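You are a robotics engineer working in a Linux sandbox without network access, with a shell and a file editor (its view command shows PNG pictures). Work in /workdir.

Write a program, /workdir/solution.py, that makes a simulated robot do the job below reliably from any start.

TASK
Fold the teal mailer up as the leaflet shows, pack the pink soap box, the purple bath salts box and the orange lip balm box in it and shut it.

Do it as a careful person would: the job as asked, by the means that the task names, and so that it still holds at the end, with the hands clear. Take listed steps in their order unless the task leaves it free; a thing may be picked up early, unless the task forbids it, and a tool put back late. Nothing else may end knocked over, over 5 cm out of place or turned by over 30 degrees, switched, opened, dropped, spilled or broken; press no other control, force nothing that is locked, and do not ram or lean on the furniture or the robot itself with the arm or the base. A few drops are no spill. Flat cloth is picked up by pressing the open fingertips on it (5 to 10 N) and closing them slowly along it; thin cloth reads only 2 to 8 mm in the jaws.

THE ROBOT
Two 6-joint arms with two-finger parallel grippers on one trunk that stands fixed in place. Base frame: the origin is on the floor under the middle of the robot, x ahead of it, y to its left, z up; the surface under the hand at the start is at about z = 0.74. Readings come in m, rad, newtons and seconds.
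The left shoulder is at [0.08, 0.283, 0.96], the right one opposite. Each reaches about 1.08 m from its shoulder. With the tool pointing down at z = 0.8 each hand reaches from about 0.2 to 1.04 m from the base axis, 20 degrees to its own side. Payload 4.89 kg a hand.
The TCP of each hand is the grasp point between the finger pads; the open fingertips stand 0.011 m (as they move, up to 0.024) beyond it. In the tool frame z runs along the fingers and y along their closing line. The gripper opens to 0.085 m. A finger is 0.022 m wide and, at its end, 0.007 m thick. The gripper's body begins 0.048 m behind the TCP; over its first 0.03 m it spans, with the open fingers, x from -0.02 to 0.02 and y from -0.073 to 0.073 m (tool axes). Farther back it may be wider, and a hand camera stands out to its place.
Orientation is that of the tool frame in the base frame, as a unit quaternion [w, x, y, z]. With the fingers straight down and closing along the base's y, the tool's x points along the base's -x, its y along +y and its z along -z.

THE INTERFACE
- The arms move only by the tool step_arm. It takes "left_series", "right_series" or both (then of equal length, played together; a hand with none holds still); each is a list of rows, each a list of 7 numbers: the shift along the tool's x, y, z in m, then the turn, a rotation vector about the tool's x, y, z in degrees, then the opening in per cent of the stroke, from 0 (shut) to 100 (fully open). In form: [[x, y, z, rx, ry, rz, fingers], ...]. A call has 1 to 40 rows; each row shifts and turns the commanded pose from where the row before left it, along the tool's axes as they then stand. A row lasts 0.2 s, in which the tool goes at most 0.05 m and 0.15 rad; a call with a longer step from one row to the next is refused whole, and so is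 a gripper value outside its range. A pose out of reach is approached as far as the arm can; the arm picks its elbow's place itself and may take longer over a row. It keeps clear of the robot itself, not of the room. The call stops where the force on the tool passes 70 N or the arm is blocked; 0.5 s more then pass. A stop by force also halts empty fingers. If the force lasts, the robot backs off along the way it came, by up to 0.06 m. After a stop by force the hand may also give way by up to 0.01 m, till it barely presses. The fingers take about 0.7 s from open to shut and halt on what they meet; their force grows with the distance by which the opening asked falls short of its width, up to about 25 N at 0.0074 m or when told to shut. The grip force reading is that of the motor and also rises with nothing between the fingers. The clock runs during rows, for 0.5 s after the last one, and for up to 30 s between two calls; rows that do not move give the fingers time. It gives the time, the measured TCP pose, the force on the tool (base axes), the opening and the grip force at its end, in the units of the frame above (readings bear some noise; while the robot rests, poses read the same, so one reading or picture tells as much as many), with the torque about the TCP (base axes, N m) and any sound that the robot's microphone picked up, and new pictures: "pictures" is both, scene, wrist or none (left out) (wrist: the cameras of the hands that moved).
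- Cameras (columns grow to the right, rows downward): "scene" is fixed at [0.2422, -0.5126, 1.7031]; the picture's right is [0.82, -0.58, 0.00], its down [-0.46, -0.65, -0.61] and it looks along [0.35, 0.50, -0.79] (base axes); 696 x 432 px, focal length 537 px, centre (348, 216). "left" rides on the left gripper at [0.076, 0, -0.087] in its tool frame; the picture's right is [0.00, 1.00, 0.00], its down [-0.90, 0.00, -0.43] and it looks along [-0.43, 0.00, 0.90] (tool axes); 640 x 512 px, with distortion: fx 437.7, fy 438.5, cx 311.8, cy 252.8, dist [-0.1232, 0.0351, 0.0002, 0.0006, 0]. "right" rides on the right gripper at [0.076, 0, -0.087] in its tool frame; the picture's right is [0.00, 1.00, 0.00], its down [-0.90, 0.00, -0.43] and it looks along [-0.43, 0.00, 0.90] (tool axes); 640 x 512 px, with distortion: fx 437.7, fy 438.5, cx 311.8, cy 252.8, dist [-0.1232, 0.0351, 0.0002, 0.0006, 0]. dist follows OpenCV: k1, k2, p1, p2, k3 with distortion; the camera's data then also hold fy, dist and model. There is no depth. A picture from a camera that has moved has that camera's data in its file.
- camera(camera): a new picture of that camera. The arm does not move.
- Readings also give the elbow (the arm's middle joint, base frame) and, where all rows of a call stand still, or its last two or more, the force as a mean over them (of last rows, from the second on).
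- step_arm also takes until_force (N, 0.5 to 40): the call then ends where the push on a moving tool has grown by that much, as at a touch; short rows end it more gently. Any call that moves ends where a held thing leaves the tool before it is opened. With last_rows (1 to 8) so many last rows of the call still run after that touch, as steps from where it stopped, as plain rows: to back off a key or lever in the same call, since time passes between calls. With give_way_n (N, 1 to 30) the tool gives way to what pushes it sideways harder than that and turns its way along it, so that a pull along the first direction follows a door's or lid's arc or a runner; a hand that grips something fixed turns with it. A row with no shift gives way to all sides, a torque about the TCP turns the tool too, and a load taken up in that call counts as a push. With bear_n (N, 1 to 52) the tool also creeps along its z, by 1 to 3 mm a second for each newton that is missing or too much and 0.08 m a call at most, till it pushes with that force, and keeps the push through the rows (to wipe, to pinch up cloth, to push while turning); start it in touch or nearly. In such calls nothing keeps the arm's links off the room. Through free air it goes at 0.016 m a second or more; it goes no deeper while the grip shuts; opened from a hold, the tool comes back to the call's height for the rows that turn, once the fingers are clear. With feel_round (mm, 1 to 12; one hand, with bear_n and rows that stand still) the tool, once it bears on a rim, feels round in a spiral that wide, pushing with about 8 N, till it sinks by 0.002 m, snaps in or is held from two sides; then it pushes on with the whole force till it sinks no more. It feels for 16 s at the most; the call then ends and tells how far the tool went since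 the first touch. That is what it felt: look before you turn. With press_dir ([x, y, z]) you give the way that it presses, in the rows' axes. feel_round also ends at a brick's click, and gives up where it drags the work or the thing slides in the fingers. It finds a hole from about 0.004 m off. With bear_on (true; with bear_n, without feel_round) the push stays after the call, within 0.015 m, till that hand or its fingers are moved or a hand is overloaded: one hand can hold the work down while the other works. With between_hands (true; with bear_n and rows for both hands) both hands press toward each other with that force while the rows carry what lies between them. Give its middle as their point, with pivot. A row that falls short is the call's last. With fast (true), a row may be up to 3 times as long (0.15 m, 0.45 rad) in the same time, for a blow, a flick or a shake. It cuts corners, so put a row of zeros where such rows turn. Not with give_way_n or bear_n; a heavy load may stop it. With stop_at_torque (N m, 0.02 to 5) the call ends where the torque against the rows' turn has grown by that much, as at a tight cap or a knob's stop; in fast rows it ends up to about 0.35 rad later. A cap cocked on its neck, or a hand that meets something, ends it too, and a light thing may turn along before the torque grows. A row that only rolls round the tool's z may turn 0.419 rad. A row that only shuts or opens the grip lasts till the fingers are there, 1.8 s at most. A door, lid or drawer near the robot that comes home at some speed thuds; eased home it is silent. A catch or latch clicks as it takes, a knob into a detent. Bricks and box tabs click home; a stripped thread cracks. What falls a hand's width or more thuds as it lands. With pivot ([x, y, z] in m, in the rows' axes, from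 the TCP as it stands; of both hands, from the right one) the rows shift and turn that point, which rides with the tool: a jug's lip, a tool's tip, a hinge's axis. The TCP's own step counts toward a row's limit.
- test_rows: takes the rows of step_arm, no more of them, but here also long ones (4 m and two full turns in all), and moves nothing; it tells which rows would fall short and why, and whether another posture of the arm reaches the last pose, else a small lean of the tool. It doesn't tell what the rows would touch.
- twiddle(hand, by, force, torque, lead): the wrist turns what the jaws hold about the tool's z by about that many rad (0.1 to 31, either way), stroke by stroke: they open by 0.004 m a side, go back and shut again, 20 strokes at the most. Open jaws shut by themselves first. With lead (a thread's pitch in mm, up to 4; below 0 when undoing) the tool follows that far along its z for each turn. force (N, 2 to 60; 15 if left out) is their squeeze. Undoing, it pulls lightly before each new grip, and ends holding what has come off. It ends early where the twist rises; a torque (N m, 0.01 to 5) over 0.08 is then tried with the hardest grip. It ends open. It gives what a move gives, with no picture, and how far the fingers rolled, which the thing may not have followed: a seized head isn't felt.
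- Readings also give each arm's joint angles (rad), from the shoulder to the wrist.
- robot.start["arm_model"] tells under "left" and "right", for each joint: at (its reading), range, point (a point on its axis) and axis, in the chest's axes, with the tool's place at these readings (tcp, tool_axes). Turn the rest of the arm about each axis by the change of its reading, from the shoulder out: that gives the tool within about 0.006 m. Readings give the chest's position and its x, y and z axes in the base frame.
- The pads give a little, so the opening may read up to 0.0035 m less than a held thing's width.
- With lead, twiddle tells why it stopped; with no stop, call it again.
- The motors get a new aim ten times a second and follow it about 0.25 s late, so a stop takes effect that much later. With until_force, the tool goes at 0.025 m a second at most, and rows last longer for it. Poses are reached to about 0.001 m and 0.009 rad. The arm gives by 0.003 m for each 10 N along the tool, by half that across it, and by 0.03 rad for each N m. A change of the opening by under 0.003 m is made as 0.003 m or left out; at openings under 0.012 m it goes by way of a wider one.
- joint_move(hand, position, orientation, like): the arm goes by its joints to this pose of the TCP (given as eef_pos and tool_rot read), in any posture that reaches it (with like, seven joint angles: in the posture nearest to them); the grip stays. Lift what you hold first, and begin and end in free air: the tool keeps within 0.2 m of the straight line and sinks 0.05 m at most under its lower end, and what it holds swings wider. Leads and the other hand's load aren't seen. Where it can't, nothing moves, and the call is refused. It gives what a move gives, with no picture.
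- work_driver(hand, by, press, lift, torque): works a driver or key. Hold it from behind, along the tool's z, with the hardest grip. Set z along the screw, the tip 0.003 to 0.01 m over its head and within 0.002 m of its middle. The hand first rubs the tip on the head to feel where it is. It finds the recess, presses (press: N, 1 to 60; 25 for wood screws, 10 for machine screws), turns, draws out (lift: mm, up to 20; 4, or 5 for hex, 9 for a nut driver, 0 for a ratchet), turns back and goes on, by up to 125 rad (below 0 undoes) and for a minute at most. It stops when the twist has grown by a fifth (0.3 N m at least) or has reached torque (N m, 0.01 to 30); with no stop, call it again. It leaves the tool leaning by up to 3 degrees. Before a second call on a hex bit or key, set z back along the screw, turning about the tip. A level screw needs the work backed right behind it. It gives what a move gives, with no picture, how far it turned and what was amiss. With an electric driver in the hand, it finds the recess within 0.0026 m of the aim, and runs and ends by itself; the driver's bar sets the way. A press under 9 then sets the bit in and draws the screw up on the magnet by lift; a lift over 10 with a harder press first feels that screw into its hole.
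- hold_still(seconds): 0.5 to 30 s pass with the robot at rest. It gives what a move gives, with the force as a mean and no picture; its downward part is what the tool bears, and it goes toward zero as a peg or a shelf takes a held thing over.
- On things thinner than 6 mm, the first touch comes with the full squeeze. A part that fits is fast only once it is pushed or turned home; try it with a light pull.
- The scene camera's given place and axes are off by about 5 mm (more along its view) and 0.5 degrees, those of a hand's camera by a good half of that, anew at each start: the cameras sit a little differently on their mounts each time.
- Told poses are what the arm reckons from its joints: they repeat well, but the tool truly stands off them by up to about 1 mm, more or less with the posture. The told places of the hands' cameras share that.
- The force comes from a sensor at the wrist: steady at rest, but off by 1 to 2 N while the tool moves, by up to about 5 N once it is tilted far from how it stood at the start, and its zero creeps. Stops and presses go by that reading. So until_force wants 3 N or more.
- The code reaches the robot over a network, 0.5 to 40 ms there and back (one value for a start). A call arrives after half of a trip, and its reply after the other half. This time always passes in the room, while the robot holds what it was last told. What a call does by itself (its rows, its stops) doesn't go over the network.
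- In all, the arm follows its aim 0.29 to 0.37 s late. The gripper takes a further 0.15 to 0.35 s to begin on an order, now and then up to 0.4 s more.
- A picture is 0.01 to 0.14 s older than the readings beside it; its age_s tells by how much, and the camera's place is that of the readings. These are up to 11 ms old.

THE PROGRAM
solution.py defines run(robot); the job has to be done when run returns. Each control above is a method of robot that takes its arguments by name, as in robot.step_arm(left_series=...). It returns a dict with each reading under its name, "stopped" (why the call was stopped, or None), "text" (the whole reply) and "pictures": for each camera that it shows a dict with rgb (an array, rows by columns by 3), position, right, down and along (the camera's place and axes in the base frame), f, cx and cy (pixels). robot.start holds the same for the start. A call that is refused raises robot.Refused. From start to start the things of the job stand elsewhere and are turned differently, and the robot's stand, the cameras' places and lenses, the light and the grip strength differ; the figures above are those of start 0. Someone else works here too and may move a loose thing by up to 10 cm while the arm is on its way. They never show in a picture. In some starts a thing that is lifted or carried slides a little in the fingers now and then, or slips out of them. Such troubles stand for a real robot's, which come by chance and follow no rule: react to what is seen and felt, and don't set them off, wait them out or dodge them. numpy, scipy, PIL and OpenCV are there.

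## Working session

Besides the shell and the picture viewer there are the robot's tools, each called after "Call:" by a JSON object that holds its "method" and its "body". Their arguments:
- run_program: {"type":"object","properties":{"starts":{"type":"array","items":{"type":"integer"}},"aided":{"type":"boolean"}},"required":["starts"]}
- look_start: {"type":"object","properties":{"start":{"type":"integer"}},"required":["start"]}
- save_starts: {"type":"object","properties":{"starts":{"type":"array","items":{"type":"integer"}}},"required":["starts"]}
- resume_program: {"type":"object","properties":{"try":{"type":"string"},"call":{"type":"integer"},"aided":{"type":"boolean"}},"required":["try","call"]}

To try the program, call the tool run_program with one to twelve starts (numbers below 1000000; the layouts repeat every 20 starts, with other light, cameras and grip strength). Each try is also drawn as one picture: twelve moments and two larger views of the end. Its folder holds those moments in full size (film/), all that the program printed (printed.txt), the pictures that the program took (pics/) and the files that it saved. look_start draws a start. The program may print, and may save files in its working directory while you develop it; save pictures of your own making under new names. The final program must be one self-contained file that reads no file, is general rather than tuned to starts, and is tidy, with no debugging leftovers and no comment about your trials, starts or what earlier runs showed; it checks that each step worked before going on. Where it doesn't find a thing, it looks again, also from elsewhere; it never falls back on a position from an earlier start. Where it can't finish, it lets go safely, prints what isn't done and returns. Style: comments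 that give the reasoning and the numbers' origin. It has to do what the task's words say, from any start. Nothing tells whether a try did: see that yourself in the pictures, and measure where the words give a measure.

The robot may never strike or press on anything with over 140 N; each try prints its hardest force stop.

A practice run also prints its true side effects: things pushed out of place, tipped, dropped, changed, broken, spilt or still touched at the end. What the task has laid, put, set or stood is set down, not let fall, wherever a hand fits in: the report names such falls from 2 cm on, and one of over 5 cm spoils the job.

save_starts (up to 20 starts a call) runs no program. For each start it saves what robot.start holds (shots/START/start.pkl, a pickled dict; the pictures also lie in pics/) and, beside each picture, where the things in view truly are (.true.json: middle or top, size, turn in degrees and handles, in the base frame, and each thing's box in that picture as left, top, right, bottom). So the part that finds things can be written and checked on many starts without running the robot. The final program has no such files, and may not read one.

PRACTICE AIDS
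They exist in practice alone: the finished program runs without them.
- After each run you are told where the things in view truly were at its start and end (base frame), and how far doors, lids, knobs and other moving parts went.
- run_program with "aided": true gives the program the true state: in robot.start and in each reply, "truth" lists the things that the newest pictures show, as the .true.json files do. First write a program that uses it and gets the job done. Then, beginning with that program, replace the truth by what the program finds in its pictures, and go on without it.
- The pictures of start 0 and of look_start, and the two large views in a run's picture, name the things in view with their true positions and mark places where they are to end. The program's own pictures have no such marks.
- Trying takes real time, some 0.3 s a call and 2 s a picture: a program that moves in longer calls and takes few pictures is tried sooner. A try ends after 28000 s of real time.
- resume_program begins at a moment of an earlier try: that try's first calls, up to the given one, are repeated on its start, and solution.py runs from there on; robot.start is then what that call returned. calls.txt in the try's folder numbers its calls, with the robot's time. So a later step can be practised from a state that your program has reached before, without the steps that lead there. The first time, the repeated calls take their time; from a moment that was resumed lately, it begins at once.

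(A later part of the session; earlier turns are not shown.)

Call:
{"method": "resume_program", "body": {"try": "065_start2", "call": 176, "aided": true}}

```text
start 2: the program ran to its end; ended at 870 s after 216 calls; force stops 0; side effects: none; picture: runs/068_start2/film.png
truly, at the start (base frame, m): teal mailer middle [0.511, 0.193, 0.741], turned -93.0 degrees; pink soap box middle [0.622, 0.479, 0.75], turned 167.0 degrees; teal mailer inside top [0.515, 0.192, 0.743], turned -93.0 degrees; purple bath salts box middle [0.717, -0.006, 0.749], turned -40.0 degrees; orange lip balm box middle [0.665, -0.091, 0.749], turned 6.0 degrees; teal mailer left front ear middle [0.429, 0.312, 0.741], turned to -0.0 degrees (shut 90.0, open 0.0); teal mailer left outer wall middle [0.517, 0.318, 0.741], turned to -0.0 degrees (shut 90.0, open 0.0); teal mailer left wall top middle [0.519, 0.354, 0.741], turned to 0.0 degrees (shut 90.0, open 0.0); teal mailer left inner wall middle [0.52, 0.389, 0.741], turned to 0.0 degrees (shut 90.0, open 0.0); teal mailer front wall middle [0.422, 0.197, 0.741], turned to 0.0 degrees (shut 90.0, open 0.0); teal mailer left back ear middle [0.604, 0.303, 0.741], turned to 0.0 degrees (shut 90.0, open 0.0); teal mailer back wall middle [0.6, 0.188, 0.741], turned to -0.0 degrees (shut 90.0, open 0.0); teal mailer right inner wall middle [0.502, -0.004, 0.741], turned to 0.0 degrees (shut 90.0, open 0.0); teal mailer right wall top middle [0.503, 0.031, 0.741], turned to 0.0 degrees (shut 90.0, open 0.0); teal mailer left lid wing middle [0.692, 0.29, 0.741], turned to 0.0 degrees (shut 90.0, open 0.0); teal mailer right outer wall middle [0.505, 0.067, 0.741], turned to -0.0 degrees (shut 90.0, open 0.0)
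truly, at the end (base frame, m): teal mailer middle [0.537, 0.023, 0.741], turned -84.0 degrees; pink soap box middle [0.622, 0.479, 0.75], turned 167.0 degrees; teal mailer inside top [0.541, 0.023, 0.743], turned -84.0 degrees; purple bath salts box middle [0.718, -0.202, 0.749], turned -40.0 degrees; orange lip balm box middle [0.665, -0.091, 0.749], turned 6.0 degrees; teal mailer tuck flap middle [0.587, 0.028, 0.944], turned to 11.7 degrees (shut 90.0, open 0.0); teal mailer left lid wing middle [0.583, 0.134, 0.862], turned to -1.3 degrees (shut 90.0, open 0.0); teal mailer right lid wing middle [0.606, -0.076, 0.862], turned to -1.3 degrees (shut 90.0, open 0.0); teal mailer lid middle [0.594, 0.029, 0.861], turned to 1.4 degrees (shut 90.0, open 0.0); teal mailer left wall top middle [0.528, 0.113, 0.806], turned to 93.4 degrees (shut 90.0, open 0.0); teal mailer right wall top middle [0.547, -0.067, 0.806], turned to 93.2 degrees (shut 90.0, open 0.0); teal mailer right front ear middle [0.516, -0.07, 0.773], turned to 89.5 degrees (shut 90.0, open 0.0); teal mailer left inner wall middle [0.528, 0.109, 0.774], turned to 86.0 degrees (shut 90.0, open 0.0); teal mailer left outer wall middle [0.527, 0.116, 0.774], turned to 89.6 degrees (shut 90.0, open 0.0); teal mailer right inner wall middle [0.547, -0.063, 0.774], turned to 86.2 degrees (shut 90.0, open 0.0); teal mailer right outer wall middle [0.547, -0.07, 0.774], turned to 89.6 degrees (shut 90.0, open 0.0)
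truly, parts that move: teal mailer left front ear turns from 90 (shut) to 0 (open) degrees: -0 at the start, -0 to 89.8 on the way, 89.5 at the end; teal mailer left outer wall turns from 90 (shut) to 0 (open) degrees: -0 at the start, -0 to 90.2 on the way, 89.6 at the end; teal mailer left wall top turns from 90 (shut) to 0 (open) degrees: 0 at the start, 0 to 98.6 on the way, 93.4 at the end; teal mailer left inner wall turns from 90 (shut) to 0 (open) degrees: 0 at the start, 0 to 107.2 on the way, 86 at the end; teal mailer front wall turns from 90 (shut) to 0 (open) degrees: 0 at the start, 0 to 91.5 on the way, 89.3 at the end; teal mailer left back ear turns from 90 (shut) to 0 (open) degrees: 0 at the start, 0 to 89.8 on the way, 89.5 at the end; teal mailer back wall turns from 90 (shut) to 0 (open) degrees: -0 at the start, -0 to 91.5 on the way, 89.3 at the end; teal mailer right inner wall turns from 90 (shut) to 0 (open) degrees: 0 at the start, 0 to 130.3 on the way, 86.2 at the end
```

```bash
cd /workdir; cat runs/068_start2/log.txt | cut -c1-200
```

```text
  look 1 (resume 177) 1.7s (550.0 37.3 -85.7) err(1.0 0.3 -0.7)
table front 395 wall 590 places [[540.0, 110.0, -90.0], [510.0, 160.0, -90.0], [540.0, 30.0, -90.0]]
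== lock the right wall [179] 419s
  again 2 moved(-1.0 -0.3 0.5) err(-0.1 0.0 -0.3)
  !! lock the right wall: TEST
  look 3 (resume 200) 3.6s (549.9 39.7 -85.6) err(1.9 0.7 -0.7) Ro=8(-8)? Ri=54
== lock the right wall [202] 471s
  again 4 moved(-1.4 -0.3 0.7) err(0.6 0.4 -0.0)
  card_at 5 -1.00
  !! lock the right wall: TEST
  look 6 (resume 255) 6.5s (552.5 40.0 -84.6) err(1.5 1.0 -0.6) F=80 B=69(+6)? lid=1 Ro=51(-3)? Ri=94(+3)
== lock the right wall [257] 586s
  again 7 moved(-1.1 0.2 0.6) err(0.4 1.2 -0.2)
  card_at 8 -0.25
    [292] 660s press_home: R(89.7 11.0 12.6) F(5.9 -5.3 50.8) w9.6 | M(-2 2 -0) F=88 Rt=91 Ri=89 heard: click, click
  look 9 (resume 298) 5.6s (549.2 38.6 -83.7) err(1.2 0.6 0.3) F=88 B=91 flap=12(+4) Ro=90 Ri=179 RBe=90 RFe=90
== lock the left wall [300] 671s
  again 10 moved(1.4 -0.4 0.8) err(-0.3 0.2 -0.9)
  !! lock the left wall: TEST
  look 11 (resume 320) 4.6s (553.9 34.3 -80.7) err(0.9 0.3 -0.7) flap=12 Lo=12(-9)? Li=50
== bring the mailer into reach [322] 727s
  drag (553.9 34.3 -80.7) -> (540.0 30.0 -90.0)
  look 12 (resume 331) 1.8s (541.6 27.0 -86.6) err(1.6 -0.0 -0.6)
== lock the left wall [333] 754s
  again 13 moved(0.9 -0.4 1.2) err(-0.5 0.5 -0.5)
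  card_at 14 -1.00
  !! lock the left wall: TEST
  look 15 (resume 364) 7.3s (543.7 23.4 -84.3) err(1.7 0.4 -0.3) Lo=50 Li=94(+3) LBe=85 LFe=85
== lock the left wall [366] 818s
  again 16 moved(-0.7 -0.2 0.3) err(0.0 0.2 -0.6)
  card_at 17 -0.30
    [383] 857s press_home: L(-89.8 10.9 16.4) F(-2.3 -3.0 21.8) w9.6 | M(0 -0 -0) Lt=81 Li=99 heard: click, click
  look 18 (resume 390) 6.9s (538.8 23.1 -83.6) err(1.8 0.1 0.4) B=89(-3)? lid=1(+4) Lo=90 Li=179 LBe=90 LFe=90
== pack the purple bath salts box [392] 870s
end [392] 870s
```

```bash
cd /workdir && sed -E 's/ F\(-?[0-3]\.[0-9] -?[0-3]\.[0-9] -?[0-3]\.[0-9]\)//g' runs/068_start2/moves.txt | sed -E 's/L\(-3[0-9][^)]*\) F\([^)]*\) w[0-9.]* //; s/R\(3[0-9]\.[^)]*\) F\([^)]*\)( w[0-9.]*)? //' | awk '/^\[(20[89]|2[1-9][0-9]|3[4-9][0-9])\]/' | grep -v " hold:\|hold_ears\|hold_floor\|pictures" | cut -c1-150
```

```text
[210] 492s lift_outer_wall: R(184.0 2.0 46.1) w14.4 | M(0 -1 0) Ro=1 Ri=59 
[211] 493s lift_outer_wall: R(184.3 2.5 46.2) w3.3 | M(0 -1 0) Rt=3 Ri=62 
[212] 495s lift_outer_wall: R(168.9 3.4 75.3) w3.3 | M(0 0 0) Ro=22 Ri=54 
[213] 497s lift_outer_wall: R(142.1 3.5 99.8) w3.3 | M(0 0 0) Ro=45 Ri=45 
[214] 499s lift_outer_wall: R(111.8 3.7 114.6) w3.3 | M(0 0 0) Ro=69 Rt=-1 Ri=32 
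[215] 500s lift_outer_wall: R(89.6 3.7 119.5) F(2.3 -4.1 3.0) w3.3 | M(0 0 0) Ro=87 Rt=-3 Ri=16 RBe=88 RFe=88 
[216] 502s lift_outer_wall: R(130.8 3.9 104.0) w3.3 | M(0 0 0) Ro=51 Rt=1 Ri=47 RBe=80 RFe=82 
[217] 503s lift_outer_wall: R(131.5 5.0 102.9) w30.0 | M(0 0 0) Ro=44 
[218] 506s lift_outer_wall: R(189.7 0.3 140.8) | M(0 0 0) 
[219] 508s raise_side: R(175.0 4.2 85.0) w16.5 | M(0 0 0) Ro=41 
[220] 510s raise_side: R(143.7 4.8 84.0) w27.3 | M(0 0 0) Ro=53 Rt=3 Ri=56 
[221] 512s raise_side: R(126.1 4.5 84.3) w44.7 | M(0 0 0) Ro=67 Ri=59 
[222] 514s raise_side: R(97.1 5.4 76.8) w64.5 | M(0 0 0) Ro=82 Rt=5 Ri=66 RBe=86 RFe=87 
[223] 516s raise_side: R(89.9 4.8 74.3) w70.5 | M(0 0 0) Ro=87 Ri=68 RBe=88 RFe=88 
[225] 518s fold_side: R(81.7 4.1 58.8) w66.9 | M(0 0 0) Ro=90 Rt=9 Ri=88 RBe=90 
[226] 520s fold_side: R(74.9 4.6 46.7) w59.1 | M(0 0 0) Ri=104 RFe=90 
[227] 523s fold_side: R(73.8 3.1 39.6) w46.5 | M(0 0 0) Ri=120 
[228] 524s fold_side: R(74.0 3.5 36.5) w44.4 | M(0 0 0) Rt=12 
[251] 577s press_home: L(-97.5 0.6 50.6) F(0.4 0.2 6.2) w22.5 R(86.2 8.6 27.0) w19.5 | M(1 2 1) F=88 Rt=36 Ri=130 
[252] 580s fold_side: L(-97.5 0.7 50.6) F(0.2 -0.2 6.4) w22.5 R(86.3 9.6 25.4) | M(1 2 1) Ro=61 Rt=16 Ri=90 RBe=86 RFe=86 
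[253] 582s fold_side: L(-97.4 0.7 50.6) F(0.4 0.1 6.4) w22.5 R(87.1 3.7 111.5) | M(1 2 1) Ro=51 Ri=78 
[254] 584s withdraw: L(-97.5 0.6 265.0) w20.4 R(87.5 4.0 264.3) | M(1 2 1) lid=1 RBe=80 RFe=82 
[265] 609s raise_side: R(98.0 5.2 40.1) | M(1 -1 0) 
[266] 611s raise_side: R(77.4 2.3 67.7) | M(1 -1 0) Ro=68 RBe=82 RFe=84 
[267] 613s raise_side: R(58.5 4.4 72.5) | M(1 -1 0) B=74 Ro=89 RBe=89 RFe=89 
[268] 614s raise_side: R(56.5 4.5 72.4) F(4.1 -0.3 -1.7) | M(1 -1 0) F=79 Ro=91 RBe=94 RFe=96 
[270] 616s fold_side: R(76.3 2.0 46.5) w42.9 | M(1 -1 0) Rt=21 Ri=113 RBe=92 RFe=92 
[287] 651s press_home: L(-97.8 -0.1 51.4) F(0.9 -1.4 9.2) w22.8 R(90.3 9.1 26.3) w10.5 | M(0 1 1) Rt=54 Ri=124 
[288] 653s press_home: L(-150.3 -41.7 179.9) w21.3 | M(-1 3 -0) Rt=59 Ri=121 
[289] 655s press_home: R(89.8 10.5 24.4) w14.1 | M(1 2 -0) F=86 Rt=52 
[290] 656s press_home: R(90.0 10.6 24.2) w9.3 | M(-1 2 0) tilt1 Rt=57 
[291] 658s press_home: R(89.7 11.0 14.5) F(4.1 -3.9 28.9) w9.3 | M(-2 2 -0) Rt=76 Ri=104 
[292] 660s press_home: R(89.7 11.0 12.6) F(5.9 -5.3 50.8) w9.6 | M(-2 2 -0) F=88 Rt=91 Ri=89 heard: click, click
[293] 662s press_home: R(87.8 9.1 10.4) F(1.4 -6.6 48.9) w23.7 | M(-2 2 -0) Rt=94 Ri=86 
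[294] 663s press_home: R(89.1 -2.8 13.6) w23.7 | M(-0 -5 -1) 
[295] 665s fold_side: R(89.1 -2.8 13.5) | M(-0 -5 -1) 
[296] 667s fold_side: R(89.5 3.9 110.1) | M(1 -5 -0) 
[297] 669s withdraw: L(-149.5 -41.2 265.4) w21.3 R(90.6 4.7 265.5) | M(2 -4 0) 
[341] 772s lift_outer_wall: L(-183.1 3.2 51.7) w14.4 R(29.2 -1.5 6.1) F(-0.4 -1.5 33.8) | M(1 0 0) Lt=46 
[342] 773s lift_outer_wall: L(-182.5 2.8 51.8) w3.3 R(29.2 -1.6 6.1) F(-0.4 -1.3 33.9) | M(1 0 0) Lt=48 Li=12 
[343] 775s lift_outer_wall: L(-164.4 3.0 80.6) w3.3 R(29.2 -1.6 6.1) F(-0.4 -1.3 34.1) | M(1 0 0) Lo=25 Lt=42 
[344] 777s lift_outer_wall: L(-136.1 3.1 103.1) w3.3 R(29.2 -1.6 6.1) F(-0.4 -1.5 33.8) | M(1 0 0) B=88 Lo=48 Lt=35 Li=9 
[345] 779s lift_outer_wall: L(-107.8 3.5 115.4) w3.3 R(29.2 -1.6 6.1) F(-0.2 -1.5 34.1) | M(1 0 0) Lo=70 Lt=25 Li=4 
[346] 780s lift_outer_wall: L(-89.6 3.7 118.9) w3.3 R(29.2 -1.6 6.1) F(-0.6 -1.6 33.7) | M(1 0 0) Lt=15 Li=0 
[347] 782s lift_outer_wall: L(-130.5 3.1 103.7) w3.3 R(29.2 -1.6 6.1) F(-0.4 -1.3 33.9) | M(1 0 0) Lo=49 Lt=38 Li=10 
[348] 783s lift_outer_wall: L(-131.4 3.4 103.9) w30.0 R(29.2 -1.6 6.1) F(-0.3 -1.4 33.8) | M(1 0 0) Lo=42 
[349] 785s lift_outer_wall: L(-189.9 -0.5 141.2) R(29.2 -1.6 6.1) F(-0.5 -1.2 33.6) | M(1 0 0) 
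[350] 788s raise_side: L(-176.4 3.6 85.6) w11.7 R(29.2 -1.6 6.1) F(-0.4 -1.2 33.7) | M(1 0 0) Lo=39 
[351] 790s raise_side: L(-144.7 3.8 84.3) w25.2 R(29.2 -1.6 6.1) F(-0.2 -1.2 33.7) | M(1 0 0) Lo=49 Lt=47 
[352] 792s raise_side: L(-126.6 4.1 84.4) w43.2 R(29.2 -1.6 6.1) F(-0.1 -1.5 34.1) | M(1 0 0) Lo=62 Lt=51 
[353] 794s raise_side: L(-97.6 4.2 78.5) w63.3 R(29.2 -1.6 6.1) F(-0.2 -1.0 33.7) | M(1 0 0) Lo=79 Lt=56 Li=12 
[354] 795s raise_side: L(-90.2 3.5 74.7) w70.5 R(29.2 -1.5 6.1) F(-0.2 -1.3 34.0) | M(1 0 0) Lo=83 Lt=60 LBe=89 LFe=89 
[356] 797s fold_side: L(-81.7 3.2 59.5) w66.9 R(29.2 -1.5 6.1) F(0.1 -1.2 33.7) | M(1 0 0) Lo=86 Lt=77 Li=18 
[357] 800s fold_side: L(-74.3 3.4 46.9) w59.7 R(29.2 -1.5 6.1) F(-0.1 -1.0 33.7) | M(1 0 0) Lo=90 Lt=92 
[358] 802s fold_side: L(-73.7 3.0 39.1) w46.8 R(29.2 -1.5 6.1) F(-0.2 -0.9 34.0) | M(1 0 0) Lo=88 Lt=99 Li=30 
[359] 803s fold_side: L(-74.3 3.5 35.0) w44.4 R(29.2 -1.5 6.1) F(-0.3 -1.1 33.9) | M(1 0 0) Li=35 
[360] 808s press_home: L(-83.4 8.4 28.5) F(9.4 -5.0 12.5) w23.1 R(29.2 -1.5 6.1) F(-0.8 -0.6 33.4) | M(1 0 0) Lt=91 Li=72 
[361] 809s fold_side: L(-83.8 9.4 26.8) R(29.2 -1.5 6.1) F(-0.3 -1.2 34.0) | M(1 0 0) Lo=86 Lt=79 Li=51 
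[362] 812s fold_side: L(-87.3 4.0 109.8) R(29.2 -1.6 6.1) F(-0.4 -1.0 33.9) | M(1 0 0) Lt=57 Li=38 LBe=85 
[363] 815s withdraw: L(-86.1 4.7 264.7) R(33.1 -5.3 261.4) | M(3 -1 1) Lo=50 LFe=85 
[374] 840s raise_side: L(-96.2 5.4 41.2) R(29.4 0.9 6.0) F(-0.4 -1.4 34.0) | M(0 -0 1) 
[375] 842s raise_side: L(-74.8 3.2 68.8) R(29.4 0.9 6.0) F(-0.3 -1.2 34.1) | M(0 -0 1) Lo=69 LBe=87 LFe=87 
[376] 844s raise_side: L(-56.3 2.8 72.3) R(29.4 0.9 6.0) F(-0.0 -1.0 34.4) | M(0 -0 1) Lo=89 LBe=89 LFe=89 
[378] 846s fold_side: L(-76.5 0.4 45.5) w42.0 R(29.4 0.9 6.0) F(-0.3 -1.0 34.2) | M(0 -0 1) Lo=87 Lt=83 Li=53 
[379] 849s press_home: L(-87.7 8.0 29.2) F(8.6 -3.4 8.8) w14.4 R(29.4 0.9 6.0) F(-0.6 -1.1 34.0) | M(0 -0 1) Lo=90 Lt=72 Li=102 
[380] 852s press_home: L(-90.4 10.0 27.1) F(0.0 -1.8 9.8) w9.6 R(153.5 -43.8 175.8) | M(0 -0 -0) Li=107 
[381] 854s press_home: L(-90.5 10.0 27.1) w12.3 | M(-1 0 -0) Lt=78 Li=101 
[382] 855s press_home: L(-90.5 10.0 27.0) w9.6 | M(0 -0 -0) 
[383] 857s press_home: L(-89.8 10.9 16.4) F(-2.3 -3.0 21.8) w9.6 | M(0 -0 -0) Lt=81 Li=99 heard: click, click
[384] 859s press_home: L(-89.9 10.1 12.0) F(-5.3 -4.5 50.0) w9.6 | M(0 -0 -0) Lt=95 Li=86 
[385] 860s press_home: L(-88.7 8.8 10.8) F(-1.5 -4.6 48.5) w24.0 | M(0 -0 -0) 
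[386] 862s press_home: L(-89.9 -2.5 17.7) w24.0 | M(-0 -6 0) 
[387] 863s fold_side: L(-89.9 -2.5 17.7) | M(-0 -6 0) 
[388] 866s fold_side: L(-90.1 -1.0 107.1) | M(-0 -6 0) 
[389] 868s withdraw: L(-89.2 -2.2 265.4) R(153.9 -43.8 264.4) | M(-0 -6 0) 
```

```bash
cd /workdir; python dev/mock.py 6 15 2>&1 | tail -4 | cut -c1-200; dev/mk
```

```text
  !! lock the right wall: TEST
  !! lock the right wall: TEST
  !! lock the left wall: TEST
  !! lock the left wall: TEST
```

Call:
{"method": "run_program", "body": {"starts": [22,23,24,26,30,33,34,35,36,37,38,39], "aided": true}}

```text
start 22: the program ran to its end; ended at 736 s after 335 calls; force stops 0; side effects: none; picture: runs/069_start22/film.png
truly, at the start (base frame, m): teal mailer middle [0.511, 0.193, 0.741], turned -93.0 degrees; pink soap box middle [0.622, 0.479, 0.75], turned 167.0 degrees; teal mailer inside top [0.515, 0.192, 0.743], turned -93.0 degrees; purple bath salts box middle [0.717, -0.006, 0.749], turned -40.0 degrees; orange lip balm box middle [0.665, -0.091, 0.749], turned 6.0 degrees; teal mailer left inner wall middle [0.52, 0.389, 0.741], turned to 0.0 degrees (shut 90.0, open 0.0); teal mailer left wall top middle [0.519, 0.354, 0.741], turned to 0.0 degrees (shut 90.0, open 0.0); teal mailer left outer wall middle [0.517, 0.318, 0.741], turned to -0.0 degrees (shut 90.0, open 0.0); teal mailer left back ear middle [0.604, 0.303, 0.741], turned to 0.0 degrees (shut 90.0, open 0.0); teal mailer left front ear middle [0.429, 0.312, 0.741], turned to -0.0 degrees (shut 90.0, open 0.0); teal mailer left lid wing middle [0.692, 0.29, 0.741], turned to 0.0 degrees (shut 90.0, open 0.0); teal mailer back wall middle [0.6, 0.188, 0.741], turned to -0.0 degrees (shut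 90.0, open 0.0); teal mailer front wall middle [0.422, 0.197, 0.741], turned to 0.0 degrees (shut 90.0, open 0.0); teal mailer right inner wall middle [0.502, -0.004, 0.741], turned to 0.0 degrees (shut 90.0, open 0.0); teal mailer right wall top middle [0.503, 0.031, 0.741], turned to 0.0 degrees (shut 90.0, open 0.0); teal mailer right outer wall middle [0.505, 0.067, 0.741], turned to -0.0 degrees (shut 90.0, open 0.0)
truly, at the end (base frame, m): teal mailer middle [0.548, 0.035, 0.741], turned -85.0 degrees; pink soap box middle [0.622, 0.479, 0.75], turned 167.0 degrees; teal mailer inside top [0.552, 0.035, 0.743], turned -85.0 degrees; purple bath salts box middle [0.554, -0.011, 0.752], turned 5.0 degrees; orange lip balm box middle [0.665, -0.091, 0.749], turned 6.0 degrees; teal mailer tuck flap middle [0.6, 0.04, 0.944], turned to 14.5 degrees (shut 90.0, open 0.0); teal mailer left lid wing middle [0.597, 0.146, 0.862], turned to -1.4 degrees (shut 90.0, open 0.0); teal mailer right lid wing middle [0.616, -0.065, 0.862], turned to -0.7 degrees (shut 90.0, open 0.0); teal mailer lid middle [0.606, 0.04, 0.861], turned to -0.8 degrees (shut 90.0, open 0.0); teal mailer left wall top middle [0.54, 0.125, 0.806], turned to 93.4 degrees (shut 90.0, open 0.0); teal mailer right wall top middle [0.556, -0.055, 0.806], turned to 93.5 degrees (shut 90.0, open 0.0); teal mailer right front ear middle [0.525, -0.058, 0.773], turned to 89.5 degrees (shut 90.0, open 0.0); teal mailer left inner wall middle [0.54, 0.121, 0.774], turned to 86.0 degrees (shut 90.0, open 0.0); teal mailer left outer wall middle [0.54, 0.128, 0.774], turned to 89.6 degrees (shut 90.0, open 0.0); teal mailer right inner wall middle [0.556, -0.051, 0.774], turned to 85.9 degrees (shut 90.0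, open 0.0); teal mailer right outer wall middle [0.557, -0.058, 0.774], turned to 89.6 degrees (shut 90.0, open 0.0)
truly, parts that move: teal mailer left inner wall turns from 90 (shut) to 0 (open) degrees: 0 at the start, 0 to 123.8 on the way, 86 at the end; teal mailer left wall top turns from 90 (shut) to 0 (open) degrees: 0 at the start, 0 to 94.5 on the way, 93.4 at the end; teal mailer left outer wall turns from 90 (shut) to 0 (open) degrees: -0 at the start, -0 to 90.5 on the way, 89.6 at the end; teal mailer left back ear turns from 90 (shut) to 0 (open) degrees: 0 at the start, -1.1 to 142.9 on the way, 89.5 at the end; teal mailer left front ear turns from 90 (shut) to 0 (open) degrees: -0 at the start, -5.5 to 147.9 on the way, 89.5 at the end; teal mailer left lid wing turns from 90 (shut) to 0 (open) degrees: 0 at the start, -1.9 to 3.2 on the way, -1.4 at the end; teal mailer back wall turns from 90 (shut) to 0 (open) degrees: -0 at the start, -0 to 91.6 on the way, 89.6 at the end; teal mailer front wall turns from 90 (shut) to 0 (open) degrees: 0 at the start, 0 to 137.6 on the way, 89.3 at the end

start 23: the program ran to its end; ended at 867 s after 385 calls; force stops 0; side effects: none; picture: runs/069_start23/film.png
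truly, at the start (base frame, m): teal mailer middle [0.34, 0.201, 0.741], turned -105.0 degrees; pink soap box middle [0.621, 0.367, 0.75], turned 83.0 degrees; teal mailer inside top [0.344, 0.2, 0.743], turned -105.0 degrees; purple bath salts box middle [0.471, -0.051, 0.749], turned -75.0 degrees; orange lip balm box middle [0.519, -0.157, 0.749], turned 89.0 degrees; teal mailer left inner wall middle [0.391, 0.392, 0.741], turned to 0.0 degrees (shut 90.0, open 0.0); teal mailer left wall top middle [0.382, 0.358, 0.741], turned to 0.0 degrees (shut 90.0, open 0.0); teal mailer left back ear middle [0.454, 0.29, 0.741], turned to 0.0 degrees (shut 90.0, open 0.0); teal mailer left outer wall middle [0.372, 0.323, 0.741], turned to -0.0 degrees (shut 90.0, open 0.0); teal mailer right lid wing middle [0.483, 0.053, 0.741], turned to 0.0 degrees (shut 90.0, open 0.0); teal mailer left lid wing middle [0.538, 0.258, 0.741], turned to 0.0 degrees (shut 90.0, open 0.0); teal mailer tuck flap middle [0.591, 0.134, 0.741], turned to -0.0 degrees (shut 90.0, open 0.0); teal mailer lid middle [0.51, 0.156, 0.741], turned to -0.0 degrees (shut 90.0, open 0.0); teal mailer right back ear middle [0.395, 0.068, 0.741], turned to 0.0 degrees (shut 90.0, open 0.0); teal mailer left front ear middle [0.285, 0.335, 0.741], turned to -0.0 degrees (shut 90.0, open 0.0); teal mailer back wall middle [0.426, 0.178, 0.741], turned to -0.0 degrees (shut 90.0, open 0.0)
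truly, at the end (base frame, m): teal mailer middle [0.449, 0.03, 0.741], turned -87.0 degrees; teal mailer left wall top middle [0.444, 0.121, 0.806], turned to 93.3 degrees (shut 90.0, open 0.0); teal mailer right wall top middle [0.453, -0.06, 0.806], turned to 93.0 degrees (shut 90.0, open 0.0); teal mailer lid middle [0.449, 0.03, 0.806], turned to 89.5 degrees (shut 90.0, open 0.0); teal mailer left lid wing middle [0.444, 0.113, 0.782], turned to 89.0 degrees (shut 90.0, open 0.0); teal mailer right lid wing middle [0.453, -0.052, 0.782], turned to 89.1 degrees (shut 90.0, open 0.0); teal mailer left front ear middle [0.412, 0.119, 0.773], turned to 89.5 degrees (shut 90.0, open 0.0); teal mailer right front ear middle [0.422, -0.061, 0.773], turned to 89.5 degrees (shut 90.0, open 0.0); teal mailer left inner wall middle [0.444, 0.117, 0.774], turned to 86.0 degrees (shut 90.0, open 0.0); teal mailer left outer wall middle [0.443, 0.124, 0.774], turned to 89.6 degrees (shut 90.0, open 0.0); teal mailer right inner wall middle [0.453, -0.056, 0.774], turned to 86.3 degrees (shut 90.0, open 0.0); teal mailer tuck flap middle [0.395, 0.027, 0.776], turned to 90.1 degrees (shut 90.0, open 0.0); teal mailer right outer wall middle [0.454, -0.063, 0.774], turned to 89.6 degrees (shut 90.0, open 0.0); teal mailer front wall middle [0.392, 0.027, 0.774], turned to 89.3 degrees (shut 90.0, open 0.0); teal mailer back wall middle [0.504, 0.034, 0.774], turned to 91.1 degrees (shut 90.0, open 0.0)
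truly, parts that move: teal mailer left inner wall turns from 90 (shut) to 0 (open) degrees: 0 at the start, 0 to 104 on the way, 86 at the end; teal mailer left wall top turns from 90 (shut) to 0 (open) degrees: 0 at the start, 0 to 94.5 on the way, 93.3 at the end; teal mailer left back ear turns from 90 (shut) to 0 (open) degrees: 0 at the start, -1.1 to 140.5 on the way, 89.5 at the end; teal mailer left outer wall turns from 90 (shut) to 0 (open) degrees: -0 at the start, -0 to 90.4 on the way, 89.6 at the end; teal mailer right lid wing turns from 90 (shut) to 0 (open) degrees: 0 at the start, -1.4 to 157 on the way, 89.1 at the end; teal mailer left lid wing turns from 90 (shut) to 0 (open) degrees: 0 at the start, -1.4 to 153.6 on the way, 89 at the end; teal mailer tuck flap turns from 90 (shut) to 0 (open) degrees: -0 at the start, -0 to 121.3 on the way, 90.1 at the end; teal mailer lid turns from 90 (shut) to 0 (open) degrees: -0 at the start, -2.3 to 89.5 on the way, 89.5 at the end

start 24: the program ran to its end; ended at 953 s after 424 calls; force stops 0; side effects: none; picture: runs/069_start24/film.png
truly, at the start (base frame, m): teal mailer middle [0.497, 0.249, 0.741], turned 132.0 degrees; pink soap box middle [0.653, 0.419, 0.75], turned -169.0 degrees; teal mailer inside top [0.494, 0.247, 0.743], turned 132.0 degrees; purple bath salts box middle [0.654, 0.025, 0.749], turned -32.0 degrees; orange lip balm box middle [0.664, -0.162, 0.749], turned -3.0 degrees; teal mailer right front ear middle [0.485, 0.394, 0.741], turned to -0.0 degrees (shut 90.0, open 0.0); teal mailer front wall middle [0.563, 0.309, 0.741], turned to 0.0 degrees (shut 90.0, open 0.0); teal mailer right outer wall middle [0.413, 0.343, 0.741], turned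 to -0.0 degrees (shut 90.0, open 0.0); teal mailer right wall top middle [0.389, 0.37, 0.741], turned to 0.0 degrees (shut 90.0, open 0.0); teal mailer right inner wall middle [0.365, 0.396, 0.741], turned to 0.0 degrees (shut 90.0, open 0.0); teal mailer left lid wing middle [0.436, 0.053, 0.741], turned to 0.0 degrees (shut 90.0, open 0.0); teal mailer left back ear middle [0.508, 0.105, 0.741], turned to 0.0 degrees (shut 90.0, open 0.0); teal mailer left inner wall middle [0.628, 0.103, 0.741], turned to 0.0 degrees (shut 90.0, open 0.0); teal mailer left wall top middle [0.605, 0.129, 0.741], turned to 0.0 degrees (shut 90.0, open 0.0); teal mailer right back ear middle [0.355, 0.277, 0.741], turned to 0.0 degrees (shut 90.0, open 0.0); teal mailer left front ear middle [0.639, 0.222, 0.741], turned to -0.0 degrees (shut 90.0, open 0.0)
truly, at the end (base frame, m): teal mailer middle [0.492, 0.069, 0.741], turned -90.0 degrees; teal mailer left wall top middle [0.492, 0.159, 0.806], turned to 93.7 degrees (shut 90.0, open 0.0); teal mailer right wall top middle [0.492, -0.021, 0.806], turned to 93.0 degrees (shut 90.0, open 0.0); teal mailer lid middle [0.492, 0.069, 0.806], turned to 89.7 degrees (shut 90.0, open 0.0); teal mailer left lid wing middle [0.493, 0.151, 0.782], turned to 89.5 degrees (shut 90.0, open 0.0); teal mailer right lid wing middle [0.492, -0.013, 0.782], turned to 89.1 degrees (shut 90.0, open 0.0); teal mailer left front ear middle [0.461, 0.16, 0.773], turned to 89.5 degrees (shut 90.0, open 0.0); teal mailer right front ear middle [0.46, -0.021, 0.773], turned to 89.5 degrees (shut 90.0, open 0.0); teal mailer left inner wall middle [0.492, 0.156, 0.774], turned to 85.7 degrees (shut 90.0, open 0.0); teal mailer right inner wall middle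 [0.492, -0.017, 0.774], turned to 86.3 degrees (shut 90.0, open 0.0); teal mailer left outer wall middle [0.492, 0.163, 0.774], turned to 89.6 degrees (shut 90.0, open 0.0); teal mailer right outer wall middle [0.491, -0.024, 0.774], turned to 89.6 degrees (shut 90.0, open 0.0); teal mailer tuck flap middle [0.438, 0.07, 0.776], turned to 89.9 degrees (shut 90.0, open 0.0); teal mailer front wall middle [0.435, 0.07, 0.774], turned to 89.2 degrees (shut 90.0, open 0.0); teal mailer back wall middle [0.548, 0.069, 0.774], turned to 91.1 degrees (shut 90.0, open 0.0)
truly, parts that move: teal mailer right front ear turns from 90 (shut) to 0 (open) degrees: -0 at the start, -6.6 to 144.6 on the way, 89.5 at the end; teal mailer front wall turns from 90 (shut) to 0 (open) degrees: 0 at the start, 0 to 138.1 on the way, 89.2 at the end; teal mailer right outer wall turns from 90 (shut) to 0 (open) degrees: -0 at the start, -0.2 to 95.9 on the way, 89.6 at the end; teal mailer right wall top turns from 90 (shut) to 0 (open) degrees: 0 at the start, -0.4 to 94.3 on the way, 93 at the end; teal mailer right inner wall turns from 90 (shut) to 0 (open) degrees: 0 at the start, 0 to 125.1 on the way, 86.3 at the end; teal mailer left lid wing turns from 90 (shut) to 0 (open) degrees: 0 at the start, -1.5 to 157.3 on the way, 89.5 at the end; teal mailer left back ear turns from 90 (shut) to 0 (open) degrees: 0 at the start, -1.2 to 137.6 on the way, 89.5 at the end; teal mailer left inner wall turns from 90 (shut) to 0 (open) degrees: 0 at the start, 0 to 124.8 on the way, 85.7 at the end

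start 26: the program ran to its end; ended at 841 s after 370 calls; force stops 0; side effects: none; picture: runs/069_start26/film.png
truly, at the start (base frame, m): teal mailer middle [0.742, 0.197, 0.741], turned -100.0 degrees; pink soap box middle [0.94, 0.46, 0.75], turned -129.0 degrees; teal mailer inside top [0.746, 0.197, 0.743], turned -100.0 degrees; purple bath salts box middle [0.854, -0.009, 0.749], turned -127.0 degrees; orange lip balm box middle [0.828, -0.174, 0.749], turned -39.0 degrees; teal mailer left front ear middle [0.676, 0.326, 0.741], turned to -0.0 degrees (shut 90.0, open 0.0); teal mailer front wall middle [0.655, 0.213, 0.741], turned to 0.0 degrees (shut 90.0, open 0.0); teal mailer left outer wall middle [0.764, 0.321, 0.741], turned to -0.0 degrees (shut 90.0, open 0.0); teal mailer left wall top middle [0.77, 0.357, 0.741], turned to 0.0 degrees (shut 90.0, open 0.0); small folded green t-shirt middle [0.703, -0.353, 0.771], turned -89.0 degrees; teal mailer left inner wall middle [0.777, 0.392, 0.741], turned to 0.0 degrees (shut 90.0, open 0.0); teal mailer right inner wall middle [0.707, 0.003, 0.741], turned to 0.0 degrees (shut 90.0, open 0.0); small folded blue t-shirt middle [0.701, -0.35, 0.75], turned -91.0 degrees; teal mailer right front ear middle [0.635, 0.1, 0.741], turned to -0.0 degrees (shut 90.0, open 0.0); teal mailer right wall top middle [0.714, 0.038, 0.741], turned to 0.0 degrees (shut 90.0, open 0.0); teal mailer right outer wall middle [0.72, 0.073, 0.741], turned to -0.0 degrees (shut 90.0, open 0.0)
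truly, at the end (base frame, m): teal mailer middle [0.607, 0.079, 0.741], turned -88.0 degrees; teal mailer right wall top middle [0.61, -0.011, 0.806], turned to 92.8 degrees (shut 90.0, open 0.0); teal mailer left wall top middle [0.605, 0.17, 0.806], turned to 93.6 degrees (shut 90.0, open 0.0); teal mailer lid middle [0.607, 0.08, 0.806], turned to 89.4 degrees (shut 90.0, open 0.0); teal mailer right lid wing middle [0.61, -0.003, 0.782], turned to 89.1 degrees (shut 90.0, open 0.0); teal mailer left lid wing middle [0.605, 0.162, 0.782], turned to 89.0 degrees (shut 90.0, open 0.0); teal mailer right front ear middle [0.578, -0.011, 0.773], turned to 89.5 degrees (shut 90.0, open 0.0); teal mailer left front ear middle [0.573, 0.169, 0.773], turned to 89.5 degrees (shut 90.0, open 0.0); teal mailer right inner wall middle [0.61, -0.007, 0.774], turned to 86.5 degrees (shut 90.0, open 0.0); teal mailer right outer wall middle [0.61, -0.014, 0.774], turned to 89.6 degrees (shut 90.0, open 0.0); teal mailer left inner wall middle [0.605, 0.166, 0.774], turned to 85.8 degrees (shut 90.0, open 0.0); teal mailer left outer wall middle [0.605, 0.173, 0.774], turned to 89.6 degrees (shut 90.0, open 0.0); teal mailer tuck flap middle [0.553, 0.078, 0.776], turned to 90.2 degrees (shut 90.0, open 0.0); teal mailer front wall middle [0.55, 0.078, 0.774], turned to 89.3 degrees (shut 90.0, open 0.0); teal mailer back wall middle [0.663, 0.081, 0.774], turned to 91.1 degrees (shut 90.0, open 0.0)
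truly, parts that move: teal mailer left front ear turns from 90 (shut) to 0 (open) degrees: -0 at the start, -9.9 to 146.6 on the way, 89.5 at the end; teal mailer front wall turns from 90 (shut) to 0 (open) degrees: 0 at the start, 0 to 139.7 on the way, 89.3 at the end; teal mailer left outer wall turns from 90 (shut) to 0 (open) degrees: -0 at the start, -0 to 90.4 on the way, 89.6 at the end; teal mailer left wall top turns from 90 (shut) to 0 (open) degrees: 0 at the start, 0 to 95 on the way, 93.6 at the end; teal mailer left inner wall turns from 90 (shut) to 0 (open) degrees: 0 at the start, 0 to 107.6 on the way, 85.8 at the end; teal mailer right inner wall turns from 90 (shut) to 0 (open) degrees: 0 at the start, 0 to 122.2 on the way, 86.5 at the end; teal mailer right front ear turns from 90 (shut) to 0 (open) degrees: -0 at the start, -9.9 to 144.4 on the way, 89.5 at the end; teal mailer right wall top turns from 90 (shut) to 0 (open) degrees: 0 at the start, -2 to 94.2 on the way, 92.8 at the end

start 30: the program ran to its end; ended at 898 s after 385 calls; force stops 0; side effects: none; picture: runs/069_start30/film.png
truly, at the start (base frame, m): teal mailer middle [0.539, 0.219, 0.741], turned 18.0 degrees; pink soap box middle [0.668, 0.481, 0.75], turned -36.0 degrees; teal mailer inside top [0.538, 0.223, 0.743], turned 18.0 degrees; purple bath salts box middle [0.565, -0.001, 0.749], turned 11.0 degrees; orange lip balm box middle [0.629, -0.125, 0.749], turned -159.0 degrees; teal mailer lid middle [0.485, 0.387, 0.741], turned to -0.0 degrees (shut 90.0, open 0.0); teal mailer back wall middle [0.512, 0.304, 0.741], turned to -0.0 degrees (shut 90.0, open 0.0); teal mailer left lid wing middle [0.384, 0.355, 0.741], turned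 to 0.0 degrees (shut 90.0, open 0.0); teal mailer tuck flap middle [0.459, 0.467, 0.741], turned to -0.0 degrees (shut 90.0, open 0.0); teal mailer right lid wing middle [0.586, 0.42, 0.741], turned to 0.0 degrees (shut 90.0, open 0.0); teal mailer left back ear middle [0.403, 0.267, 0.741], turned to 0.0 degrees (shut 90.0, open 0.0); teal mailer right back ear middle [0.622, 0.338, 0.741], turned to 0.0 degrees (shut 90.0, open 0.0); teal mailer left outer wall middle [0.419, 0.181, 0.741], turned to -0.0 degrees (shut 90.0, open 0.0); teal mailer right outer wall middle [0.659, 0.258, 0.741], turned to -0.0 degrees (shut 90.0, open 0.0); teal mailer left wall top middle [0.385, 0.17, 0.741], turned to 0.0 degrees (shut 90.0, open 0.0); teal mailer right wall top middle [0.693, 0.269, 0.741], turned to 0.0 degrees (shut 90.0, open 0.0)
truly, at the end (base frame, m): teal mailer middle [0.439, 0.091, 0.741], turned -86.0 degrees; teal mailer left wall top middle [0.433, 0.181, 0.806], turned to 93.5 degrees (shut 90.0, open 0.0); teal mailer right wall top middle [0.444, 0.001, 0.806], turned to 93.2 degrees (shut 90.0, open 0.0); teal mailer lid middle [0.439, 0.091, 0.806], turned to 89.8 degrees (shut 90.0, open 0.0); teal mailer left lid wing middle [0.434, 0.174, 0.782], turned to 89.0 degrees (shut 90.0, open 0.0); teal mailer right lid wing middle [0.444, 0.009, 0.782], turned to 89.0 degrees (shut 90.0, open 0.0); teal mailer left front ear middle [0.401, 0.179, 0.773], turned to 89.5 degrees (shut 90.0, open 0.0); teal mailer right front ear middle [0.412, 0.0, 0.773], turned to 89.5 degrees (shut 90.0, open 0.0); teal mailer left inner wall middle [0.433, 0.178, 0.774], turned to 85.9 degrees (shut 90.0, open 0.0); teal mailer left outer wall middle [0.433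, 0.185, 0.774], turned to 89.6 degrees (shut 90.0, open 0.0); teal mailer right inner wall middle [0.444, 0.005, 0.774], turned to 86.2 degrees (shut 90.0, open 0.0); teal mailer right outer wall middle [0.444, -0.002, 0.774], turned to 89.6 degrees (shut 90.0, open 0.0); teal mailer tuck flap middle [0.385, 0.088, 0.776], turned to 89.9 degrees (shut 90.0, open 0.0); teal mailer front wall middle [0.382, 0.088, 0.774], turned to 89.2 degrees (shut 90.0, open 0.0); teal mailer back wall middle [0.494, 0.095, 0.774], turned to 91.1 degrees (shut 90.0, open 0.0)
truly, parts that move: teal mailer lid turns from 90 (shut) to 0 (open) degrees: -0 at the start, -0 to 89.8 on the way, 89.8 at the end; teal mailer back wall turns from 90 (shut) to 0 (open) degrees: -0 at the start, -0 to 91.1 on the way, 91.1 at the end; teal mailer left lid wing turns from 90 (shut) to 0 (open) degrees: 0 at the start, -0.6 to 156.3 on the way, 89 at the end; teal mailer tuck flap turns from 90 (shut) to 0 (open) degrees: -0 at the start, -0 to 121.7 on the way, 89.9 at the end; teal mailer right lid wing turns from 90 (shut) to 0 (open) degrees: 0 at the start, 0 to 155.4 on the way, 89 at the end; teal mailer left back ear turns from 90 (shut) to 0 (open) degrees: 0 at the start, -1.2 to 141.3 on the way, 89.5 at the end; teal mailer right back ear turns from 90 (shut) to 0 (open) degrees: 0 at the start, -6.4 to 141.8 on the way, 89.5 at the end; teal mailer left outer wall turns from 90 (shut) to 0 (open) degrees: -0 at the start, -0 to 90.5 on the way, 89.6 at the end

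start 33: the program ran to its end; ended at 906 s after 396 calls; force stops 0; side effects: none; picture: runs/069_start33/film.png
truly, at the start (base frame, m): teal mailer middle [0.474, 0.183, 0.741], turned -103.0 degrees; pink soap box middle [0.697, 0.415, 0.75], turned 135.0 degrees; teal mailer inside top [0.477, 0.182, 0.743], turned -103.0 degrees; purple bath salts box middle [0.586, -0.045, 0.749], turned -114.0 degrees; orange lip balm box middle [0.676, -0.028, 0.749], turned -9.0 degrees; teal mailer left inner wall middle [0.519, 0.375, 0.741], turned to 0.0 degrees (shut 90.0, open 0.0); teal mailer left wall top middle [0.511, 0.34, 0.741], turned to 0.0 degrees (shut 90.0, open 0.0); teal mailer left front ear middle [0.415, 0.315, 0.741], turned to -0.0 degrees (shut 90.0, open 0.0); teal mailer left outer wall middle [0.503, 0.306, 0.741], turned to -0.0 degrees (shut 90.0, open 0.0); teal mailer right back ear middle [0.532, 0.051, 0.741], turned to 0.0 degrees (shut 90.0, open 0.0); teal mailer right lid wing middle [0.621, 0.039, 0.741], turned to 0.0 degrees (shut 90.0, open 0.0); teal mailer right inner wall middle [0.428, -0.009, 0.741], turned to 0.0 degrees (shut 90.0, open 0.0); teal mailer right wall top middle [0.436, 0.026, 0.741], turned to 0.0 degrees (shut 90.0, open 0.0); teal mailer right outer wall middle [0.444, 0.061, 0.741], turned to -0.0 degrees (shut 90.0, open 0.0); teal mailer left back ear middle [0.586, 0.275, 0.741], turned to 0.0 degrees (shut 90.0, open 0.0); teal mailer front wall middle [0.387, 0.204, 0.741], turned to 0.0 degrees (shut 90.0, open 0.0)
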